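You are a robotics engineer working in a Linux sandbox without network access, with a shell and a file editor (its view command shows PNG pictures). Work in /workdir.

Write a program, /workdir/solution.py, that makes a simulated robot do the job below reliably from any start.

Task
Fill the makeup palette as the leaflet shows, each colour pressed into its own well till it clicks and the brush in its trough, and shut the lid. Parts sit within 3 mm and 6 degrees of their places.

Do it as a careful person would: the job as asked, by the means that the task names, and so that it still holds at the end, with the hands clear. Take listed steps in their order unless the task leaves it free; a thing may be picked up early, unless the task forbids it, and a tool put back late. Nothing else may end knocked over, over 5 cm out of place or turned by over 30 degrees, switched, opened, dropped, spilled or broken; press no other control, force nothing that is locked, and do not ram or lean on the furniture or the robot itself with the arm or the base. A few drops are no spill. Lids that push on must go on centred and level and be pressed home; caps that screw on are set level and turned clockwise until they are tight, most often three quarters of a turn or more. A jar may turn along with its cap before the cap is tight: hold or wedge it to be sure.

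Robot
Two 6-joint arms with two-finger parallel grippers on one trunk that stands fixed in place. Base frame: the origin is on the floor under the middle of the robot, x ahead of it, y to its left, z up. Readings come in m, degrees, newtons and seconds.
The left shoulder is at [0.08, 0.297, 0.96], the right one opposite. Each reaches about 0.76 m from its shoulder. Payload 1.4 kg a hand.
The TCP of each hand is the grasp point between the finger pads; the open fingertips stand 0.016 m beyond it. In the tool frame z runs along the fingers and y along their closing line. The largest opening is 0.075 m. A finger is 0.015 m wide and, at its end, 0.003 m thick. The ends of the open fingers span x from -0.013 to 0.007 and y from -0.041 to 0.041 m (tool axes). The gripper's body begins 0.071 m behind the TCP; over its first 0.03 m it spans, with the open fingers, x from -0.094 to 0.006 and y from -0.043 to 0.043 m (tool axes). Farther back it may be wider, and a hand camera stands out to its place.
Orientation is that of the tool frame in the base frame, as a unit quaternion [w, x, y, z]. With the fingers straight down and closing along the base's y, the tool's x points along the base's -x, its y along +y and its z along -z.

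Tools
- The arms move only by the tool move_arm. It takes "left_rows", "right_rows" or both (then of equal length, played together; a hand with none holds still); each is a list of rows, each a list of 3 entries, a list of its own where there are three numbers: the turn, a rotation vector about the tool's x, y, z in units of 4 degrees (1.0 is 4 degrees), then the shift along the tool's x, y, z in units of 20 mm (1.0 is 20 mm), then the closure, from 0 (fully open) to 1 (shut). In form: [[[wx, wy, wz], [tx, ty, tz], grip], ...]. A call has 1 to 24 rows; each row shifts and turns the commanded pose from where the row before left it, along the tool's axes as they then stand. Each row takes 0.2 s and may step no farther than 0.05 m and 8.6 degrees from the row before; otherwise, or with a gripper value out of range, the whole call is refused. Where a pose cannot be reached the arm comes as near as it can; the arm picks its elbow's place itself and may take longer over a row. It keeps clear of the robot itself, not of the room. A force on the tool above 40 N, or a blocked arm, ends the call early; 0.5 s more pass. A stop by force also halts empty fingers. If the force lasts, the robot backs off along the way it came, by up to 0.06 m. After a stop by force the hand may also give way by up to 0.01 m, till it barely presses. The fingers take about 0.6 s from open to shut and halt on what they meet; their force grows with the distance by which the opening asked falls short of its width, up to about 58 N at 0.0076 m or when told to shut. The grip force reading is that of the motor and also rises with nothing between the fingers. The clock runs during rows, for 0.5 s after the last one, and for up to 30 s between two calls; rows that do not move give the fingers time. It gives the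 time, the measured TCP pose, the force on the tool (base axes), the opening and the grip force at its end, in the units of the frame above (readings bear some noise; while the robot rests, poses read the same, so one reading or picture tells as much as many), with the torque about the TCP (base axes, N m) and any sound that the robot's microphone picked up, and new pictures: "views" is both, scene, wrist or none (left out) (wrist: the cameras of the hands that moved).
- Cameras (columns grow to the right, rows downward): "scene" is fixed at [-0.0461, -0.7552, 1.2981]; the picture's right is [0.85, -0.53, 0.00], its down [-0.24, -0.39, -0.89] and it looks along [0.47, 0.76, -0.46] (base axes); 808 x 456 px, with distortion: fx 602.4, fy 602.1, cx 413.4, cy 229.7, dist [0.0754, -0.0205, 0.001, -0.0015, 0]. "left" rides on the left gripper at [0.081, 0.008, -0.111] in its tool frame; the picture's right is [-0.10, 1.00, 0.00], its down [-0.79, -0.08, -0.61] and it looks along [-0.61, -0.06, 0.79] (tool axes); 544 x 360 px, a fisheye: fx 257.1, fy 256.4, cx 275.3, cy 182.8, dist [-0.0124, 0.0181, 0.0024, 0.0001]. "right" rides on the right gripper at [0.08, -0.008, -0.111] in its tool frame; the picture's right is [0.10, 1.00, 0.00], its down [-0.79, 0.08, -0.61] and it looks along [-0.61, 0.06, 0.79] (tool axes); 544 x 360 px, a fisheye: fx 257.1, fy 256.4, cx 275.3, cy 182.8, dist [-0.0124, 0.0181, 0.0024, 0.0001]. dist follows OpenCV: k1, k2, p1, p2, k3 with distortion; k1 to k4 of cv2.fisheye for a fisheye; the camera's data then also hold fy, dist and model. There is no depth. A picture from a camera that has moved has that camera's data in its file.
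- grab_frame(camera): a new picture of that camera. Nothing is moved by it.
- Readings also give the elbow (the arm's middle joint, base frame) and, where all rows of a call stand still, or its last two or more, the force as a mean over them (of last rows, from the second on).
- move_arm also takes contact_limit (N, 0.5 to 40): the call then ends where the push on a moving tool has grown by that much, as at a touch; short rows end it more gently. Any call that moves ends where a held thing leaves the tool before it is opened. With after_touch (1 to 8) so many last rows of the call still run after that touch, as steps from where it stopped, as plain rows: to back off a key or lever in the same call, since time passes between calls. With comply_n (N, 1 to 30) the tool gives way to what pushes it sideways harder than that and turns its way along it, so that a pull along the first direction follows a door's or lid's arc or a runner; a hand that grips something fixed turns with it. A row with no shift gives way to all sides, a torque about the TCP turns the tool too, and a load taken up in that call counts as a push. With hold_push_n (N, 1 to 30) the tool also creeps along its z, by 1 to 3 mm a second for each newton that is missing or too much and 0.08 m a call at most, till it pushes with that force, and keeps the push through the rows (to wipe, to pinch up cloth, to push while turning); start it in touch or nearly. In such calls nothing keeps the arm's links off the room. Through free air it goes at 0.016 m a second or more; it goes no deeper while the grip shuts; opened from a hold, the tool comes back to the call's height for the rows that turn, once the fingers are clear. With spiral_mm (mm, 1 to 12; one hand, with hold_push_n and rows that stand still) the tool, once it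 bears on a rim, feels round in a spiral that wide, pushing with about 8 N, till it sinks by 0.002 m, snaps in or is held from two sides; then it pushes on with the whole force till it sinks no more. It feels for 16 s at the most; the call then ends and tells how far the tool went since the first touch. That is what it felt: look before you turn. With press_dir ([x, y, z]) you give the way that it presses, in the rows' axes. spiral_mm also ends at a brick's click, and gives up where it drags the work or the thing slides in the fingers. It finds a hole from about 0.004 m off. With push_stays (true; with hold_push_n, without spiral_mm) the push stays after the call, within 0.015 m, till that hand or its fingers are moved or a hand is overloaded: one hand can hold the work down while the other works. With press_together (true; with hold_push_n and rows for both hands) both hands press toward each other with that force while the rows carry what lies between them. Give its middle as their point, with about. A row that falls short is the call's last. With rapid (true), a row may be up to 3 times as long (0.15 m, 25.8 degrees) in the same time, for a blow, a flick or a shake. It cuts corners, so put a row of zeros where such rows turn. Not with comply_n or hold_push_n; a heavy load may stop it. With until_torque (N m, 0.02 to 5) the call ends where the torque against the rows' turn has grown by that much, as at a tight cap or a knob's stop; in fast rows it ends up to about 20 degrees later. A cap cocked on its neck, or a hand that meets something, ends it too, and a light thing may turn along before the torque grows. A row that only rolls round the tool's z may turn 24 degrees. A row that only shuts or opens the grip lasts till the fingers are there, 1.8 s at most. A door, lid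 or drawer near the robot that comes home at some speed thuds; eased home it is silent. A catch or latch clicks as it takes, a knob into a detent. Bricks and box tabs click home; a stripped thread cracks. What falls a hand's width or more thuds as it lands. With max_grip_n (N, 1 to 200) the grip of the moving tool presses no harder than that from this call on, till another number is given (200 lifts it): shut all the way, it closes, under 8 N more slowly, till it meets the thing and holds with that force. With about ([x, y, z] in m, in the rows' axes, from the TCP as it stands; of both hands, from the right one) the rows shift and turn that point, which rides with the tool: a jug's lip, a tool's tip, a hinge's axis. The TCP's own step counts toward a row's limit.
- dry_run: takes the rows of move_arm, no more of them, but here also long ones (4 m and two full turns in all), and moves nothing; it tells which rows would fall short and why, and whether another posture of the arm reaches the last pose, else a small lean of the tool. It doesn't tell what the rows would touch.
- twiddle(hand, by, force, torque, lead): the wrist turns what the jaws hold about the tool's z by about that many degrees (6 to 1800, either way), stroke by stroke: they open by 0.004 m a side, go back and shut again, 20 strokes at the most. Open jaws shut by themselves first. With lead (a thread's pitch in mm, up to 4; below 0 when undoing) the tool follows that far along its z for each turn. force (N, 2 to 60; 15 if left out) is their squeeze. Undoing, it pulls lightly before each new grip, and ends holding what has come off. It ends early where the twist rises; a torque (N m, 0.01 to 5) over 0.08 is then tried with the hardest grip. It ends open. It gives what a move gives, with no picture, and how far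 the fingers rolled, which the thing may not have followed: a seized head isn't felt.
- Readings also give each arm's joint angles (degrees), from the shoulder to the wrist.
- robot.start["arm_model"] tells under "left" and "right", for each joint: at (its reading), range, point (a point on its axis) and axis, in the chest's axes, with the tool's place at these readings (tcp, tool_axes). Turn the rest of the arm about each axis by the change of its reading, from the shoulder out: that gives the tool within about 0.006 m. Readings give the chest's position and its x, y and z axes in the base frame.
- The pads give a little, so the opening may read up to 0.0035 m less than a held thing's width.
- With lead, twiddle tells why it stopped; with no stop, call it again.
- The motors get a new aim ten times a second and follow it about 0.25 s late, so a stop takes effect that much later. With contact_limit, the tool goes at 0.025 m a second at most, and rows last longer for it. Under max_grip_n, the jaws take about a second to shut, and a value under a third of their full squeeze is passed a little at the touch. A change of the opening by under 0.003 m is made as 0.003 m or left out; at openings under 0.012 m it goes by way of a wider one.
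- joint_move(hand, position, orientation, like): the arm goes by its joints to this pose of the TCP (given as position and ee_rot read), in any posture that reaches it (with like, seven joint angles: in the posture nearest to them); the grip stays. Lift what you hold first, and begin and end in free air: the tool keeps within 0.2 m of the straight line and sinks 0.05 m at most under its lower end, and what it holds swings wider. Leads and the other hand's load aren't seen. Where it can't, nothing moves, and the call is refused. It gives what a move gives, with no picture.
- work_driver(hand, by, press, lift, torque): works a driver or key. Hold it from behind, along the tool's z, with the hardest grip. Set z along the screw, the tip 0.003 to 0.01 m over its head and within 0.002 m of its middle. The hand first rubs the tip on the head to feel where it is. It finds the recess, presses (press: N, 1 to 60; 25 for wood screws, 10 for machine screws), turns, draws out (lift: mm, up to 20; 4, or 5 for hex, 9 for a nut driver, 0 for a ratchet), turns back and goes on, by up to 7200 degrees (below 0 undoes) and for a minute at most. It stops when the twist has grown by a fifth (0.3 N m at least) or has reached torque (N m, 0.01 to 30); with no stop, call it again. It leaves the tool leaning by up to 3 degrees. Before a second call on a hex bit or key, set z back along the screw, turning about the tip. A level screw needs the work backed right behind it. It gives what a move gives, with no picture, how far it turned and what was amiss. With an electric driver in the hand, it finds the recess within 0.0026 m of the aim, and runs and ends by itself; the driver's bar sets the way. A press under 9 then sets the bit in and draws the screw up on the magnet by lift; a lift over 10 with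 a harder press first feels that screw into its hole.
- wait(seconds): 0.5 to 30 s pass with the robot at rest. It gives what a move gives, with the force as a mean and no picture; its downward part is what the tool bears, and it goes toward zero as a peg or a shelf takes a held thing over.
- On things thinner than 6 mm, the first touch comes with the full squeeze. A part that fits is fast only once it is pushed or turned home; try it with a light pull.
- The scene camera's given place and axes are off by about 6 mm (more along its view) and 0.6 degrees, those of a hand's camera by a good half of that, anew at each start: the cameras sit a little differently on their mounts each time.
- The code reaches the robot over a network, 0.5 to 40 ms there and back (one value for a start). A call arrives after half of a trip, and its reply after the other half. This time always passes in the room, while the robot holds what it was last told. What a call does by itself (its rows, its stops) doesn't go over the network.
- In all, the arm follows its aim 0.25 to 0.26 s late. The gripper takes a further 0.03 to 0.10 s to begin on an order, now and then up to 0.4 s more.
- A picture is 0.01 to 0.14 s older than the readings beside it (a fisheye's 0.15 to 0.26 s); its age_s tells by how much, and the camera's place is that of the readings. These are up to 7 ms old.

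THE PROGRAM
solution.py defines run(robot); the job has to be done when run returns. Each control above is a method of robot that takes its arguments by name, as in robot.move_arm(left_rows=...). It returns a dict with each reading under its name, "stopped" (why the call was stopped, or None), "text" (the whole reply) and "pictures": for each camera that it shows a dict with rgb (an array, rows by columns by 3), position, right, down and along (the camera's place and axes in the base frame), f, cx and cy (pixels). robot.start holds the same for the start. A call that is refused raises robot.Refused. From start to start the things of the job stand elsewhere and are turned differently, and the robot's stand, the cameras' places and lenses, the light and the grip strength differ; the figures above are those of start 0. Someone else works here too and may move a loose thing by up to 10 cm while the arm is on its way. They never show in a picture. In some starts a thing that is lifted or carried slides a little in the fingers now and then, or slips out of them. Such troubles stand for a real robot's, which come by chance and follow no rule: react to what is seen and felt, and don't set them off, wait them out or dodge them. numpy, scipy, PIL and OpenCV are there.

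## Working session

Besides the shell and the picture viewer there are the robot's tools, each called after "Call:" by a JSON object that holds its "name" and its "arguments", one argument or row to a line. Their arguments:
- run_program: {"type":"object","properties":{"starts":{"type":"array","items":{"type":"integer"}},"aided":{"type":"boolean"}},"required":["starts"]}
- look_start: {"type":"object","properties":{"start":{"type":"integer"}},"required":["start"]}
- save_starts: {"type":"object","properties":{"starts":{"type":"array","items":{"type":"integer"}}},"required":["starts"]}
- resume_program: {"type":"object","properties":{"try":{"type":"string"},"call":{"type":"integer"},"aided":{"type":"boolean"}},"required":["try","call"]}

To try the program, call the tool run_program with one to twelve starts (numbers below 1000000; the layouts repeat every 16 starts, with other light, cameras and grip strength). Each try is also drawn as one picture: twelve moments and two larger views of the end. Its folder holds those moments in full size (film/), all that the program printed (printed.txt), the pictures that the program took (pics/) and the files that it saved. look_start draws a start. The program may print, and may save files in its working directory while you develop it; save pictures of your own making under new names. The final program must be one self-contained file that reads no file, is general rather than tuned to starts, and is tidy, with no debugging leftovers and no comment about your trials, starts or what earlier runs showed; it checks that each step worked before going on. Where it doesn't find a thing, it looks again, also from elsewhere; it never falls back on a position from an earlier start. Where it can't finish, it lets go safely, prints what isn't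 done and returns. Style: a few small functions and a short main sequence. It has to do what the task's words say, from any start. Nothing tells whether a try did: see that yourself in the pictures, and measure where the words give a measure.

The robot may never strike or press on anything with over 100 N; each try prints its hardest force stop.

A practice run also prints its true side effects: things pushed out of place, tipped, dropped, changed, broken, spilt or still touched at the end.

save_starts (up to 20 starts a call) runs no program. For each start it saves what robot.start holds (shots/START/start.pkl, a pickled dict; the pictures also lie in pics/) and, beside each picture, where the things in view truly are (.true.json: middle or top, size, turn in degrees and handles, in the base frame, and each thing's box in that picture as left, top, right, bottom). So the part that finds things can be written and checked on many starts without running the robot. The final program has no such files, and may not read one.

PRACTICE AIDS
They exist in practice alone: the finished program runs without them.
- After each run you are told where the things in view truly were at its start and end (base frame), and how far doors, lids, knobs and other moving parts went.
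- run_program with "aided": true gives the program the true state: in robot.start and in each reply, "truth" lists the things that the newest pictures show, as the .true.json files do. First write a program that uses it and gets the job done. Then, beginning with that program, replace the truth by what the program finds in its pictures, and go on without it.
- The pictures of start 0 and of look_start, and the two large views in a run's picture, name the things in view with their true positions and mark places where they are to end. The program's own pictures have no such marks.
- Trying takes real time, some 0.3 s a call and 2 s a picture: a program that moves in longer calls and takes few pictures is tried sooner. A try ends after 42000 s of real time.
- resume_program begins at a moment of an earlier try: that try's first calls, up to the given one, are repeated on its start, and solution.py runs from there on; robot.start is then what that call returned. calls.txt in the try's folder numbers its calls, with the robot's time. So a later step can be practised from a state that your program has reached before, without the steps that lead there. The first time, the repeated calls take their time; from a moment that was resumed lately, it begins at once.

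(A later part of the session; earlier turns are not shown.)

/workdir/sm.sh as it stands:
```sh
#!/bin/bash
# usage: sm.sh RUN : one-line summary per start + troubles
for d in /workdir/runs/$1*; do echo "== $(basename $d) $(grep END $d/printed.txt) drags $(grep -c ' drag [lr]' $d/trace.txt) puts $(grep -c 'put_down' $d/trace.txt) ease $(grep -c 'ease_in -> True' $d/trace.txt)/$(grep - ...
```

Call:
{"name": "run_program", "arguments": {
  "starts": [57,58,59,60,61,62,63,54],
  "aided": true
}}

```text
start 57: the program ran to its end; ended at 864 s after 616 calls; force stops 0; side effects: none; picture: runs/026_start57/film.png
truly, at the start (base frame, m): makeup palette middle [0.456, -0.204, 0.746], turned 167.0 degrees; palette brush middle [0.476, -0.362, 0.746], turned -171.0 degrees; eye shadow pan middle [0.315, 0.051, 0.746], turned 14.0 degrees; eye shadow pan middle [0.277, 0.124, 0.746], turned 86.0 degrees; eye shadow pan middle [0.376, 0.149, 0.746], turned 74.0 degrees; eye shadow pan middle [0.236, -0.086, 0.746], turned 127.0 degrees; eye shadow pan middle [0.277, 0.246, 0.746], turned -63.0 degrees; eye shadow pan middle [0.281, 0.19, 0.746], turned 117.0 degrees; eye shadow pan middle [0.34, -0.008, 0.746], turned 85.0 degrees; eye shadow pan middle [0.483, -0.047, 0.746], turned -2.0 degrees; blush pan middle [0.267, -0.156, 0.746], turned 50.0 degrees; blush pan middle [0.364, -0.353, 0.746], turned -13.0 degrees; blush pan middle [0.301, -0.402, 0.746], turned 72.0 degrees; blush pan middle [0.273, -0.345, 0.746], turned -167.0 degrees; palette lid middle [0.429, -0.32, 0.814], turned to 118.0 degrees (shut 0.0, open 118.0); palette leaflet middle [0.584, 0.205, 0.873], turned -90.0 degrees
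truly, at the end (base frame, m): makeup palette middle [0.45, -0.12, 0.746], turned 175.0 degrees; palette brush middle [0.356, -0.111, 0.752], turned -95.0 degrees; eye shadow pan middle [0.538, -0.173, 0.753], turned -95.0 degrees; eye shadow pan middle [0.492, -0.169, 0.753], turned -5.0 degrees; eye shadow pan middle [0.446, -0.165, 0.753], turned -5.0 degrees; eye shadow pan middle [0.4, -0.161, 0.753], turned 176.0 degrees; eye shadow pan middle [0.541, -0.129, 0.753], turned 175.0 degrees; eye shadow pan middle [0.495, -0.125, 0.753], turned -4.0 degrees; eye shadow pan middle [0.45, -0.121, 0.753], turned -5.0 degrees; eye shadow pan middle [0.404, -0.117, 0.753], turned -5.0 degrees; blush pan middle [0.545, -0.084, 0.752], turned -61.0 degrees; blush pan middle [0.499, -0.08, 0.752], turned -62.0 degrees; blush pan middle [0.453, -0.076, 0.752], turned 92.0 degrees; blush pan middle [0.408, -0.073, 0.752], turned -130.0 degrees; door lever middle [0.039, 0.472, 1.021], turned to -0.0 degrees (shut 0.0, open 40.0); palette lid middle [0.45, -0.119, 0.762], turned to -0.0 degrees (shut 0.0, open 118.0)
truly, parts that move: palette lid turns from 0 (shut) to 118 (open) degrees: 118 at the start, -0 to 118 on the way, -0 at the end; door lever turns from 0 (shut) to 40 (open) degrees: -0 at the start, -0 to -0 on the way, -0 at the end
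END t 863.7 calls 616 empty [] lid 0

start 58: the program ran to its end; ended at 1053 s after 735 calls; force stops 0; side effects: none; picture: runs/026_start58/film.png
truly, at the start (base frame, m): makeup palette middle [0.393, -0.142, 0.746], turned 176.0 degrees; palette brush middle [0.405, -0.362, 0.746], turned -61.0 degrees; eye shadow pan middle [0.316, 0.024, 0.746], turned 147.0 degrees; eye shadow pan middle [0.276, 0.236, 0.746], turned 145.0 degrees; eye shadow pan middle [0.358, 0.134, 0.746], turned -73.0 degrees; eye shadow pan middle [0.293, 0.113, 0.746], turned 120.0 degrees; eye shadow pan middle [0.443, -0.021, 0.746], turned -51.0 degrees; eye shadow pan middle [0.45, 0.178, 0.746], turned -91.0 degrees; eye shadow pan middle [0.206, 0.041, 0.746], turned -62.0 degrees; eye shadow pan middle [0.296, 0.308, 0.746], turned -10.0 degrees; blush pan middle [0.252, -0.424, 0.746], turned 50.0 degrees; blush pan middle [0.42, -0.27, 0.746], turned 67.0 degrees; blush pan middle [0.221, -0.166, 0.746], turned -6.0 degrees; blush pan middle [0.25, -0.291, 0.746], turned 132.0 degrees; palette lid middle [0.385, -0.261, 0.814], turned to 118.0 degrees (shut 0.0, open 118.0); palette leaflet middle [0.584, 0.255, 0.873], turned -90.0 degrees
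truly, at the end (base frame, m): makeup palette middle [0.388, -0.022, 0.746], turned 135.0 degrees; palette brush middle [0.323, 0.046, 0.752], turned -135.0 degrees; eye shadow pan middle [0.422, -0.119, 0.753], turned 45.0 degrees; eye shadow pan middle [0.389, -0.086, 0.753], turned -45.0 degrees; eye shadow pan middle [0.357, -0.054, 0.753], turned -135.0 degrees; eye shadow pan middle [0.324, -0.022, 0.753], turned 45.0 degrees; eye shadow pan middle [0.453, -0.088, 0.753], turned -135.0 degrees; eye shadow pan middle [0.42, -0.055, 0.753], turned -136.0 degrees; eye shadow pan middle [0.388, -0.023, 0.753], turned 135.0 degrees; eye shadow pan middle [0.355, 0.01, 0.753], turned 135.0 degrees; blush pan middle [0.485, -0.056, 0.752], turned -79.0 degrees; blush pan middle [0.452, -0.023, 0.752], turned 51.0 degrees; blush pan middle [0.419, 0.009, 0.752], turned -163.0 degrees; blush pan middle [0.387, 0.041, 0.752], turned 11.0 degrees; palette leaflet middle [0.584, 0.255, 0.873], turned -90.0 degrees; palette lid middle [0.389, -0.022, 0.762], turned to -0.0 degrees (shut 0.0, open 118.0)
truly, parts that move: palette lid turns from 0 (shut) to 118 (open) degrees: 118 at the start, -0 to 118 on the way, -0 at the end; door lever turns from 0 (shut) to 40 (open) degrees: -0 at the start, -0 to -0 on the way, -0 at the end
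END t 1052.9 calls 735 empty [] lid 0

start 59: the program ran to its end; ended at 819 s after 572 calls; force stops 0; side effects: none; picture: runs/026_start59/film.png
truly, at the start (base frame, m): makeup palette middle [0.401, -0.153, 0.746], turned -87.0 degrees; palette brush middle [0.37, -0.388, 0.746], turned -106.0 degrees; eye shadow pan middle [0.344, 0.226, 0.746], turned -13.0 degrees; eye shadow pan middle [0.447, 0.032, 0.746], turned -73.0 degrees; eye shadow pan middle [0.427, 0.162, 0.746], turned -73.0 degrees; eye shadow pan middle [0.333, 0.004, 0.746], turned 166.0 degrees; eye shadow pan middle [0.367, 0.096, 0.746], turned -104.0 degrees; eye shadow pan middle [0.303, 0.137, 0.746], turned -33.0 degrees; eye shadow pan middle [0.272, -0.043, 0.746], turned -15.0 degrees; eye shadow pan middle [0.247, 0.123, 0.746], turned -42.0 degrees; blush pan middle [0.282, -0.295, 0.746], turned 7.0 degrees; blush pan middle [0.629, -0.179, 0.746], turned 12.0 degrees; blush pan middle [0.466, -0.376, 0.746], turned 21.0 degrees; blush pan middle [0.253, -0.235, 0.746], turned 8.0 degrees; palette lid middle [0.519, -0.148, 0.814], turned to 118.0 degrees (shut 0.0, open 118.0); palette leaflet middle [0.602, 0.094, 0.873], turned -91.0 degrees
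truly, at the end (base frame, m): makeup palette middle [0.396, -0.153, 0.746], turned -86.0 degrees; palette brush middle [0.37, -0.388, 0.746], turned -106.0 degrees; eye shadow pan middle [0.344, 0.226, 0.746], turned -13.0 degrees; eye shadow pan middle [0.443, 0.087, 0.747], turned -77.0 degrees; eye shadow pan middle [0.427, 0.162, 0.746], turned -73.0 degrees; eye shadow pan middle [0.333, 0.004, 0.746], turned 166.0 degrees; eye shadow pan middle [0.403, 0.027, 0.747], turned -146.0 degrees; eye shadow pan middle [0.303, 0.137, 0.746], turned -33.0 degrees; eye shadow pan middle [0.272, -0.043, 0.746], turned -15.0 degrees; eye shadow pan middle [0.247, 0.123, 0.746], turned -42.0 degrees; blush pan middle [0.282, -0.295, 0.746], turned 7.0 degrees; blush pan middle [0.629, -0.179, 0.746], turned 12.0 degrees; blush pan middle [0.466, -0.376, 0.746], turned 21.0 degrees; blush pan middle [0.253, -0.235, 0.746], turned 8.0 degrees; door lever middle [0.089, 0.472, 1.021], turned to -0.0 degrees (shut 0.0, open 40.0); palette lid middle [0.515, -0.144, 0.814], turned to 118.0 degrees (shut 0.0, open 118.0)
truly, parts that move: palette lid turns from 0 (shut) to 118 (open) degrees: 118 at the start, 118 to 118 on the way, 118 at the end; door lever turns from 0 (shut) to 40 (open) degrees: -0 at the start, -0 to -0 on the way, -0 at the end
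END t 819.3 calls 572 empty [0, 1, 2, 3, 4, 5, 6, 7, 8, 9, 10, 11, 12] lid 2.059488517353309

start 60: the program ran to its end; ended at 518 s after 216 calls; force stops 0; side effects: none; picture: runs/026_start60/film.png
truly, at the start (base frame, m): makeup palette middle [0.474, -0.029, 0.746], turned -92.0 degrees; palette brush middle [0.614, -0.213, 0.746], turned -161.0 degrees; eye shadow pan middle [0.591, 0.081, 0.746], turned -28.0 degrees; eye shadow pan middle [0.557, 0.181, 0.746], turned -52.0 degrees; eye shadow pan middle [0.416, 0.226, 0.746], turned -21.0 degrees; eye shadow pan middle [0.345, 0.064, 0.746], turned -43.0 degrees; eye shadow pan middle [0.379, 0.168, 0.746], turned -148.0 degrees; eye shadow pan middle [0.478, 0.201, 0.746], turned 90.0 degrees; eye shadow pan middle [0.588, 0.274, 0.746], turned 163.0 degrees; eye shadow pan middle [0.44, 0.347, 0.746], turned -42.0 degrees; blush pan middle [0.663, -0.078, 0.746], turned 13.0 degrees; blush pan middle [0.593, -0.34, 0.746], turned 71.0 degrees; blush pan middle [0.485, -0.228, 0.746], turned -91.0 degrees; blush pan middle [0.365, -0.239, 0.746], turned 46.0 degrees; palette lid middle [0.593, -0.034, 0.814], turned to 118.0 degrees (shut 0.0, open 118.0); door lever middle [0.189, 0.572, 1.021], turned to -0.0 degrees (shut 0.0, open 40.0)
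truly, at the end (base frame, m): makeup palette middle [0.4, -0.02, 0.746], turned -94.0 degrees; palette brush middle [0.614, -0.213, 0.746], turned -161.0 degrees; eye shadow pan middle [0.591, 0.081, 0.746], turned -28.0 degrees; eye shadow pan middle [0.557, 0.181, 0.746], turned -52.0 degrees; eye shadow pan middle [0.416, 0.226, 0.746], turned -21.0 degrees; eye shadow pan middle [0.476, 0.277, 0.747], turned -59.0 degrees; eye shadow pan middle [0.379, 0.168, 0.746], turned -148.0 degrees; eye shadow pan middle [0.478, 0.201, 0.746], turned 90.0 degrees; eye shadow pan middle [0.588, 0.274, 0.746], turned 163.0 degrees; eye shadow pan middle [0.44, 0.347, 0.746], turned -42.0 degrees; blush pan middle [0.663, -0.078, 0.746], turned 13.0 degrees; blush pan middle [0.593, -0.34, 0.746], turned 71.0 degrees; blush pan middle [0.485, -0.228, 0.746], turned -91.0 degrees; blush pan middle [0.365, -0.239, 0.746], turned 46.0 degrees; door middle [-0.1, 0.572, 0.999], turned to 0.0 degrees (shut 0.0, open 100.0); palette lid middle [0.519, -0.029, 0.814], turned to 118.0 degrees (shut 0.0, open 118.0)
truly, parts that move: palette lid turns from 0 (shut) to 118 (open) degrees: 118 at the start, 118 to 118 on the way, 118 at the end; door lever turns from 0 (shut) to 40 (open) degrees: -0 at the start, -0 to -0 on the way, -0 at the end; door turns from 0 (shut) to 100 (open) degrees: 0 at the start, 0 to 0 on the way, 0 at the end
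END t 518.2 calls 216 empty [0, 1, 2, 3, 4, 5, 6, 7, 8, 9, 10, 11, 12] lid 2.059488517353309

start 61: the program ran to its end; ended at 1049 s after 737 calls; force stops 0; side effects: none; picture: runs/026_start61/film.png
truly, at the start (base frame, m): makeup palette middle [0.589, -0.081, 0.746], turned -161.0 degrees; palette brush middle [0.529, -0.248, 0.746], turned -171.0 degrees; eye shadow pan middle [0.45, 0.28, 0.746], turned 117.0 degrees; eye shadow pan middle [0.491, 0.112, 0.746], turned -80.0 degrees; eye shadow pan middle [0.577, 0.309, 0.746], turned -150.0 degrees; eye shadow pan middle [0.524, 0.24, 0.746], turned -1.0 degrees; eye shadow pan middle [0.483, 0.378, 0.746], turned -38.0 degrees; eye shadow pan middle [0.379, 0.151, 0.746], turned 85.0 degrees; eye shadow pan middle [0.58, 0.159, 0.746], turned -12.0 degrees; eye shadow pan middle [0.366, 0.291, 0.746], turned -163.0 degrees; blush pan middle [0.479, -0.324, 0.746], turned 4.0 degrees; blush pan middle [0.579, 0.106, 0.746], turned -51.0 degrees; blush pan middle [0.389, -0.301, 0.746], turned -113.0 degrees; blush pan middle [0.332, 0.0, 0.746], turned 118.0 degrees; palette lid middle [0.628, -0.193, 0.814], turned to 118.0 degrees (shut 0.0, open 118.0); palette leaflet middle [0.726, 0.299, 0.873], turned -89.0 degrees
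truly, at the end (base frame, m): makeup palette middle [0.441, -0.026, 0.746], turned -167.0 degrees; palette brush middle [0.349, -0.047, 0.752], turned -77.0 degrees; eye shadow pan middle [0.541, -0.05, 0.753], turned 13.0 degrees; eye shadow pan middle [0.496, -0.06, 0.753], turned -167.0 degrees; eye shadow pan middle [0.451, -0.07, 0.753], turned 103.0 degrees; eye shadow pan middle [0.407, -0.08, 0.753], turned -77.0 degrees; eye shadow pan middle [0.531, -0.007, 0.753], turned -77.0 degrees; eye shadow pan middle [0.486, -0.017, 0.753], turned 103.0 degrees; eye shadow pan middle [0.442, -0.027, 0.753], turned -77.0 degrees; eye shadow pan middle [0.397, -0.037, 0.753], turned 103.0 degrees; blush pan middle [0.521, 0.037, 0.752], turned 23.0 degrees; blush pan middle [0.476, 0.027, 0.752], turned -129.0 degrees; blush pan middle [0.432, 0.017, 0.752], turned -76.0 degrees; blush pan middle [0.387, 0.006, 0.752], turned -11.0 degrees; palette lid middle [0.441, -0.025, 0.762], turned to -0.0 degrees (shut 0.0, open 118.0); door middle [-0.1, 0.572, 0.999], turned to 0.0 degrees (shut 0.0, open 100.0)
truly, parts that move: palette lid turns from 0 (shut) to 118 (open) degrees: 118 at the start, -0 to 118 on the way, -0 at the end; door lever turns from 0 (shut) to 40 (open) degrees: -0 at the start, -0 to -0 on the way, -0 at the end; door turns from 0 (shut) to 100 (open) degrees: 0 at the start, 0 to 0 on the way, 0 at the end
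END t 1048.6 calls 737 empty [] lid 0

start 62: the program ran to its end; ended at 1004 s after 714 calls; force stops 0; side effects: none; picture: runs/026_start62/film.png
truly, at the start (base frame, m): makeup palette middle [0.595, -0.169, 0.746], turned -148.0 degrees; palette brush middle [0.366, -0.345, 0.746], turned 91.0 degrees; eye shadow pan middle [0.525, 0.069, 0.746], turned -136.0 degrees; eye shadow pan middle [0.434, 0.335, 0.746], turned 59.0 degrees; eye shadow pan middle [0.56, 0.204, 0.746], turned -110.0 degrees; eye shadow pan middle [0.47, -0.002, 0.746], turned 13.0 degrees; eye shadow pan middle [0.384, -0.069, 0.746], turned 43.0 degrees; eye shadow pan middle [0.399, 0.138, 0.746], turned 70.0 degrees; eye shadow pan middle [0.373, -0.005, 0.746], turned 50.0 degrees; eye shadow pan middle [0.367, 0.063, 0.746], turned -77.0 degrees; blush pan middle [0.544, -0.35, 0.746], turned 133.0 degrees; blush pan middle [0.349, -0.17, 0.746], turned 32.0 degrees; blush pan middle [0.411, -0.225, 0.746], turned 15.0 degrees; blush pan middle [0.443, -0.344, 0.746], turned 155.0 degrees; door lever middle [0.189, 0.522, 1.021], turned to -0.0 degrees (shut 0.0, open 40.0); palette lid middle [0.658, -0.27, 0.814], turned to 118.0 degrees (shut 0.0, open 118.0)
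truly, at the end (base frame, m): makeup palette middle [0.511, -0.199, 0.746], turned -125.0 degrees; palette brush middle [0.456, -0.275, 0.752], turned -34.0 degrees; eye shadow pan middle [0.601, -0.149, 0.753], turned 145.0 degrees; eye shadow pan middle [0.574, -0.187, 0.753], turned -35.0 degrees; eye shadow pan middle [0.548, -0.225, 0.753], turned 145.0 degrees; eye shadow pan middle [0.522, -0.262, 0.753], turned -34.0 degrees; eye shadow pan middle [0.564, -0.124, 0.753], turned 145.0 degrees; eye shadow pan middle [0.538, -0.162, 0.753], turned -35.0 degrees; eye shadow pan middle [0.512, -0.199, 0.753], turned -34.0 degrees; eye shadow pan middle [0.486, -0.237, 0.753], turned -125.0 degrees; blush pan middle [0.528, -0.098, 0.752], turned 120.0 degrees; blush pan middle [0.501, -0.136, 0.752], turned 0.0 degrees; blush pan middle [0.475, -0.174, 0.752], turned -19.0 degrees; blush pan middle [0.449, -0.212, 0.752], turned 58.0 degrees; door lever middle [0.189, 0.522, 1.021], turned to -0.0 degrees (shut 0.0, open 40.0); palette lid middle [0.511, -0.198, 0.762], turned to -0.0 degrees (shut 0.0, open 118.0)
truly, parts that move: door lever turns from 0 (shut) to 40 (open) degrees: -0 at the start, -0 to -0 on the way, -0 at the end; palette lid turns from 0 (shut) to 118 (open) degrees: 118 at the start, -0 to 118 on the way, -0 at the end; door turns from 0 (shut) to 100 (open) degrees: 0 at the start, 0 to 0 on the way, 0 at the end
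END t 1003.6 calls 714 empty [] lid 0

start 63: the program ran to its end; ended at 985 s after 689 calls; force stops 0; side effects: none; picture: runs/026_start63/film.png
truly, at the start (base frame, m): makeup palette middle [0.578, 0.026, 0.746], turned 179.0 degrees; palette brush middle [0.489, -0.173, 0.746], turned -60.0 degrees; eye shadow pan middle [0.37, 0.063, 0.746], turned 0.0 degrees; eye shadow pan middle [0.309, 0.098, 0.746], turned 25.0 degrees; eye shadow pan middle [0.448, 0.392, 0.746], turned -95.0 degrees; eye shadow pan middle [0.366, 0.19, 0.746], turned 119.0 degrees; eye shadow pan middle [0.483, 0.287, 0.746], turned 145.0 degrees; eye shadow pan middle [0.419, 0.032, 0.746], turned -5.0 degrees; eye shadow pan middle [0.393, 0.254, 0.746], turned -5.0 degrees; eye shadow pan middle [0.486, 0.157, 0.746], turned -45.0 degrees; blush pan middle [0.676, -0.099, 0.746], turned -140.0 degrees; blush pan middle [0.317, -0.121, 0.746], turned -145.0 degrees; blush pan middle [0.32, -0.331, 0.746], turned 87.0 degrees; blush pan middle [0.312, 0.036, 0.746], turned 170.0 degrees; palette lid middle [0.576, -0.093, 0.814], turned to 118.0 degrees (shut 0.0, open 118.0); palette leaflet middle [0.652, 0.34, 0.873], turned -84.0 degrees
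truly, at the end (base frame, m): makeup palette middle [0.428, -0.007, 0.746], turned -131.0 degrees; palette brush middle [0.365, -0.076, 0.752], turned -42.0 degrees; eye shadow pan middle [0.523, 0.033, 0.753], turned -41.0 degrees; eye shadow pan middle [0.492, -0.002, 0.753], turned -42.0 degrees; eye shadow pan middle [0.462, -0.036, 0.753], turned 138.0 degrees; eye shadow pan middle [0.431, -0.071, 0.753], turned 49.0 degrees; eye shadow pan middle [0.49, 0.062, 0.753], turned 49.0 degrees; eye shadow pan middle [0.459, 0.027, 0.753], turned -41.0 degrees; eye shadow pan middle [0.429, -0.007, 0.753], turned -41.0 degrees; eye shadow pan middle [0.398, -0.042, 0.753], turned -131.0 degrees; blush pan middle [0.456, 0.092, 0.752], turned -141.0 degrees; blush pan middle [0.426, 0.057, 0.752], turned -51.0 degrees; blush pan middle [0.395, 0.023, 0.752], turned 24.0 degrees; blush pan middle [0.365, -0.012, 0.752], turned 1.0 degrees; palette lid middle [0.427, -0.006, 0.762], turned to -0.0 degrees (shut 0.0, open 118.0); palette leaflet middle [0.652, 0.34, 0.873], turned -84.0 degrees
truly, parts that move: palette lid turns from 0 (shut) to 118 (open) degrees: 118 at the start, -0 to 118 on the way, -0 at the end; door lever turns from 0 (shut) to 40 (open) degrees: -0 at the start, -0 to -0 on the way, -0 at the end
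END t 985.3 calls 689 empty [] lid 0

start 54: the program ran to its end; ended at 885 s after 659 calls; force stops 0; side effects: none; picture: runs/026_start54/film.png
truly, at the start (base frame, m): makeup palette middle [0.513, -0.05, 0.746], turned -93.0 degrees; palette brush middle [0.441, -0.214, 0.746], turned -2.0 degrees; eye shadow pan middle [0.44, 0.155, 0.746], turned 167.0 degrees; eye shadow pan middle [0.372, 0.128, 0.746], turned -37.0 degrees; eye shadow pan middle [0.507, 0.253, 0.746], turned 1.0 degrees; eye shadow pan middle [0.482, 0.348, 0.746], turned -8.0 degrees; eye shadow pan middle [0.567, 0.138, 0.746], turned 130.0 degrees; eye shadow pan middle [0.512, 0.115, 0.746], turned 151.0 degrees; eye shadow pan middle [0.349, 0.185, 0.746], turned 36.0 degrees; eye shadow pan middle [0.371, 0.03, 0.746], turned 102.0 degrees; blush pan middle [0.382, -0.267, 0.746], turned -156.0 degrees; blush pan middle [0.378, -0.129, 0.746], turned 42.0 degrees; blush pan middle [0.733, -0.218, 0.746], turned 116.0 degrees; blush pan middle [0.619, -0.21, 0.746], turned 21.0 degrees; door lever middle [0.189, 0.572, 1.021], turned to -0.0 degrees (shut 0.0, open 40.0); palette lid middle [0.632, -0.055, 0.814], turned to 118.0 degrees (shut 0.0, open 118.0)
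truly, at the end (base frame, m): makeup palette middle [0.463, -0.034, 0.746], turned -58.0 degrees; palette brush middle [0.515, -0.113, 0.752], turned 31.0 degrees; eye shadow pan middle [0.453, 0.068, 0.753], turned -58.0 degrees; eye shadow pan middle [0.477, 0.029, 0.753], turned 32.0 degrees; eye shadow pan middle [0.501, -0.01, 0.753], turned 31.0 degrees; eye shadow pan middle [0.526, -0.049, 0.753], turned -148.0 degrees; eye shadow pan middle [0.416, 0.045, 0.753], turned 121.0 degrees; eye shadow pan middle [0.44, 0.006, 0.753], turned 122.0 degrees; eye shadow pan middle [0.464, -0.033, 0.753], turned 31.0 degrees; eye shadow pan middle [0.488, -0.073, 0.753], turned 121.0 degrees; blush pan middle [0.377, 0.021, 0.752], turned -164.0 degrees; blush pan middle [0.402, -0.018, 0.752], turned 52.0 degrees; blush pan middle [0.426, -0.057, 0.752], turned 82.0 degrees; blush pan middle [0.45, -0.096, 0.752], turned 28.0 degrees; door lever middle [0.189, 0.572, 1.021], turned to -0.0 degrees (shut 0.0, open 40.0); palette lid middle [0.462, -0.034, 0.762], turned to -0.0 degrees (shut 0.0, open 118.0)
truly, parts that move: door lever turns from 0 (shut) to 40 (open) degrees: -0 at the start, -0 to -0 on the way, -0 at the end; palette lid turns from 0 (shut) to 118 (open) degrees: 118 at the start, -0 to 118 on the way, -0 at the end; door turns from 0 (shut) to 100 (open) degrees: 0 at the start, 0 to 0 on the way, 0 at the end
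END t 884.5 calls 659 empty [] lid 0
```

```bash
cd /workdir; ./sm.sh 026 90 5; for s in 59 60; do echo == $s; grep -vE "route ->|settle ->|look -> |look_at" runs/026_start$s/trace.txt | sed -E "s/ +/ /g" | cut -c1-120 | awk '/find_things ->/{n=1} n' | head -22; done
```

```text
== 026_start54 END t 884.5 calls 659 empty [] lid 0 drags 1 puts 3 ease 13/13
 747.4 557 !! Trouble: the thing has moved
 884.5 659 !! The palette is filled and shut.
== 026_start57 END t 863.7 calls 616 empty [] lid 0 drags 1 puts 1 ease 13/13
 476.7 342 !! Trouble: the thing has moved
 863.7 616 !! The palette is filled and shut.
== 026_start58 END t 1052.9 calls 735 empty [] lid 0 drags 1 puts 4 ease 13/15
 121.3  75 !! Trouble: the thing has moved
 269.3 188 !! Trouble: the palette has moved
1052.9 735 !! The palette is filled and shut.
== 026_start59 END t 819.3 calls 572 empty [0, 1, 2, 3, 4, 5, 6, 7, 8, 9, 10, 11, 12] lid 2.059488517353309 drags 0 puts 6 ease 6/6
 185.5 108 !! Trouble: a thing doesn't sit right in its well
 303.6 195 !! Trouble: a thing doesn't sit right in its well
 432.1 286 !! Trouble: a thing doesn't sit right in its well
 543.6 374 !! Trouble: a thing doesn't sit right in its well
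 668.5 463 !! Trouble: a thing doesn't sit right in its well
== 026_start60 END t 518.2 calls 216 empty [0, 1, 2, 3, 4, 5, 6, 7, 8, 9, 10, 11, 12] lid 2.059488517353309 drags 1 puts 1 ease 0/0
 105.3  49 !! Trouble: the thing has moved
 117.7  54 !! Trouble: the thing has moved
 145.2  67 !! Trouble: the thing has moved
 245.0 113 !! Trouble: a thing or its well is out of reach
 281.5 123 !! Trouble: the thing has moved
== 026_start61 END t 1048.6 calls 737 empty [] lid 0 drags 1 puts 2 ease 13/14
 152.0  82 !! Trouble: the palette has moved
 464.9 297 !! Trouble: the thing has moved
 584.9 396 !! Trouble: the fingers are at the wrong height
 951.9 677 !! Trouble: the fingers are at the wrong height
1048.6 737 !! The palette is filled and shut.
== 026_start62 END t 1003.6 calls 714 empty [] lid 0 drags 1 puts 5 ease 13/13
 194.1 108 !! Trouble: the fingers are at the wrong height
 346.0 219 !! Trouble: the thing has moved
1003.6 714 !! The palette is filled and shut.
== 026_start63 END t 985.3 calls 689 empty [] lid 0 drags 2 puts 3 ease 13/13
 985.3 689 !! The palette is filled and shut.
== 59
 86.9 40 find_things -> (0.381,0.097,77) (0.460,0.032,17) (0.203,-0.256,-0) (0.261,0.124,50) (0.346,0.004,78) (0.318,0.1
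 86.9 40 fill 0 0.18 right 26.00
 91.5 41 pick_up 0 (0.381,0.097,77) 0
 99.6 45 refit -> True
 99.6 45 notice -> [0, 1, 3, 5]
 105.5 49 touch -> 4.00 err [ 2.1 -0. 4.4] F 6.90
 105.5 49 feel -> True 4.24
 106.2 50 refit -> True
 111.1 54 pick_up -> 26.90 [-2.9 0. 12. ]
 111.1 54 set_in 0
 114.8 56 check_load -> True x,y,z [-3.2 -0.3 11.8] tilt 0.84 err vs palette [-1.1 1.3 0.1] true tilt 0
 114.8 56 check_palette -> True surprise 2.57 [ 0.9 12.8 -0.2]
 118.5 59 touch -> 4.00 err [ 1.5 1.1 -0.6] F 3.10
 119.7 60 ease_in (-1, 1)
 122.6 63 touch -> 1.00 err [-0. -2.1 -1. ] F 2.70
 126.3 65 ease_in -> True [-0.8 1.3 -5.2 0.2 -0.3 -0.2] F 1.20
 129.0 68 press_home 0
 136.2 74 touch -> 4.00 err [0.2 0.2 1.3] F 5.80
 145.2 83 press -> False max F 33.50
 156.0 88 check_palette -> True surprise 4.31 [ 1.6 13.9 -0.3]
 156.0 88 lies_in_well -> True
 162.5 94 touch -> 4.00 err [-1.7 -2.1 1.5] F 3.80
== 60
 98.9 46 find_things -> (0.267,-0.192,-0) (0.572,0.175,37) (0.431,0.223,67) (0.357,0.061,47) (0.392,0.165,31) (0.492,0.1
 98.9 46 fill 0 0.45 left 33.00
 98.9 46 pick_up 0 (0.267,-0.192,-0) 3
 105.3 49 refit -> False
 105.3 49 notice -> [0, 11]
 105.3 49 !! Trouble: the thing has moved
 105.3 49 plan_relay -> 0.72
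 113.8 51 pick_up 0 (0.249,-0.237,-45) 0
 117.7 54 refit -> False
 117.7 54 notice -> []
 117.7 54 !! Trouble: the thing has moved
 121.8 57 check_palette -> True surprise 2.12 [ 5.4 9.8 -1.2]
 121.8 57 notice -> []
 132.7 62 check_palette -> False surprise 3.62 [ 5.4 9.8 -1.2]
 132.7 62 notice -> [0, 11]
 132.7 62 plan_relay -> 0.55
 140.9 64 pick_up 0 (0.258,-0.294,-68) 0
 145.2 67 refit -> False
 145.2 67 notice -> [11]
 145.2 67 !! Trouble: the thing has moved
 152.4 70 check_palette -> True surprise 4.49 [ 4.8 9.9 -1.2]
 152.4 70 notice -> [9, 11]
```

```bash
cd /workdir && ls && wc -l src/*.py
```

```text
__pycache__
build.sh
cal.py
dev.py
ed.py
fing.py
geo.py
inject_drop.py
intr.py
kin.py
lay.py
lint.py
mont.py
old
ov.py
pics
rl.py
runs
shots
sm.sh
solution.py
src
start0
sv.py
t1.py
t2.py
t3.py
t4.py
t5.py
t6.py
t7.py
tr.sh
v
   159 src/a_geometry.py
   162 src/b_pictures.py
    89 src/c_models.py
    83 src/d_calibration.py
   151 src/e_arm.py
   159 src/f_room.py
   321 src/g_plan.py
   105 src/h_see.py
    54 src/i_leaflet.py
   224 src/j_things.py
   197 src/k_travel.py
   267 src/m_handle.py
    90 src/n_main.py
    90 src/z_dev.py
  2151 total
```

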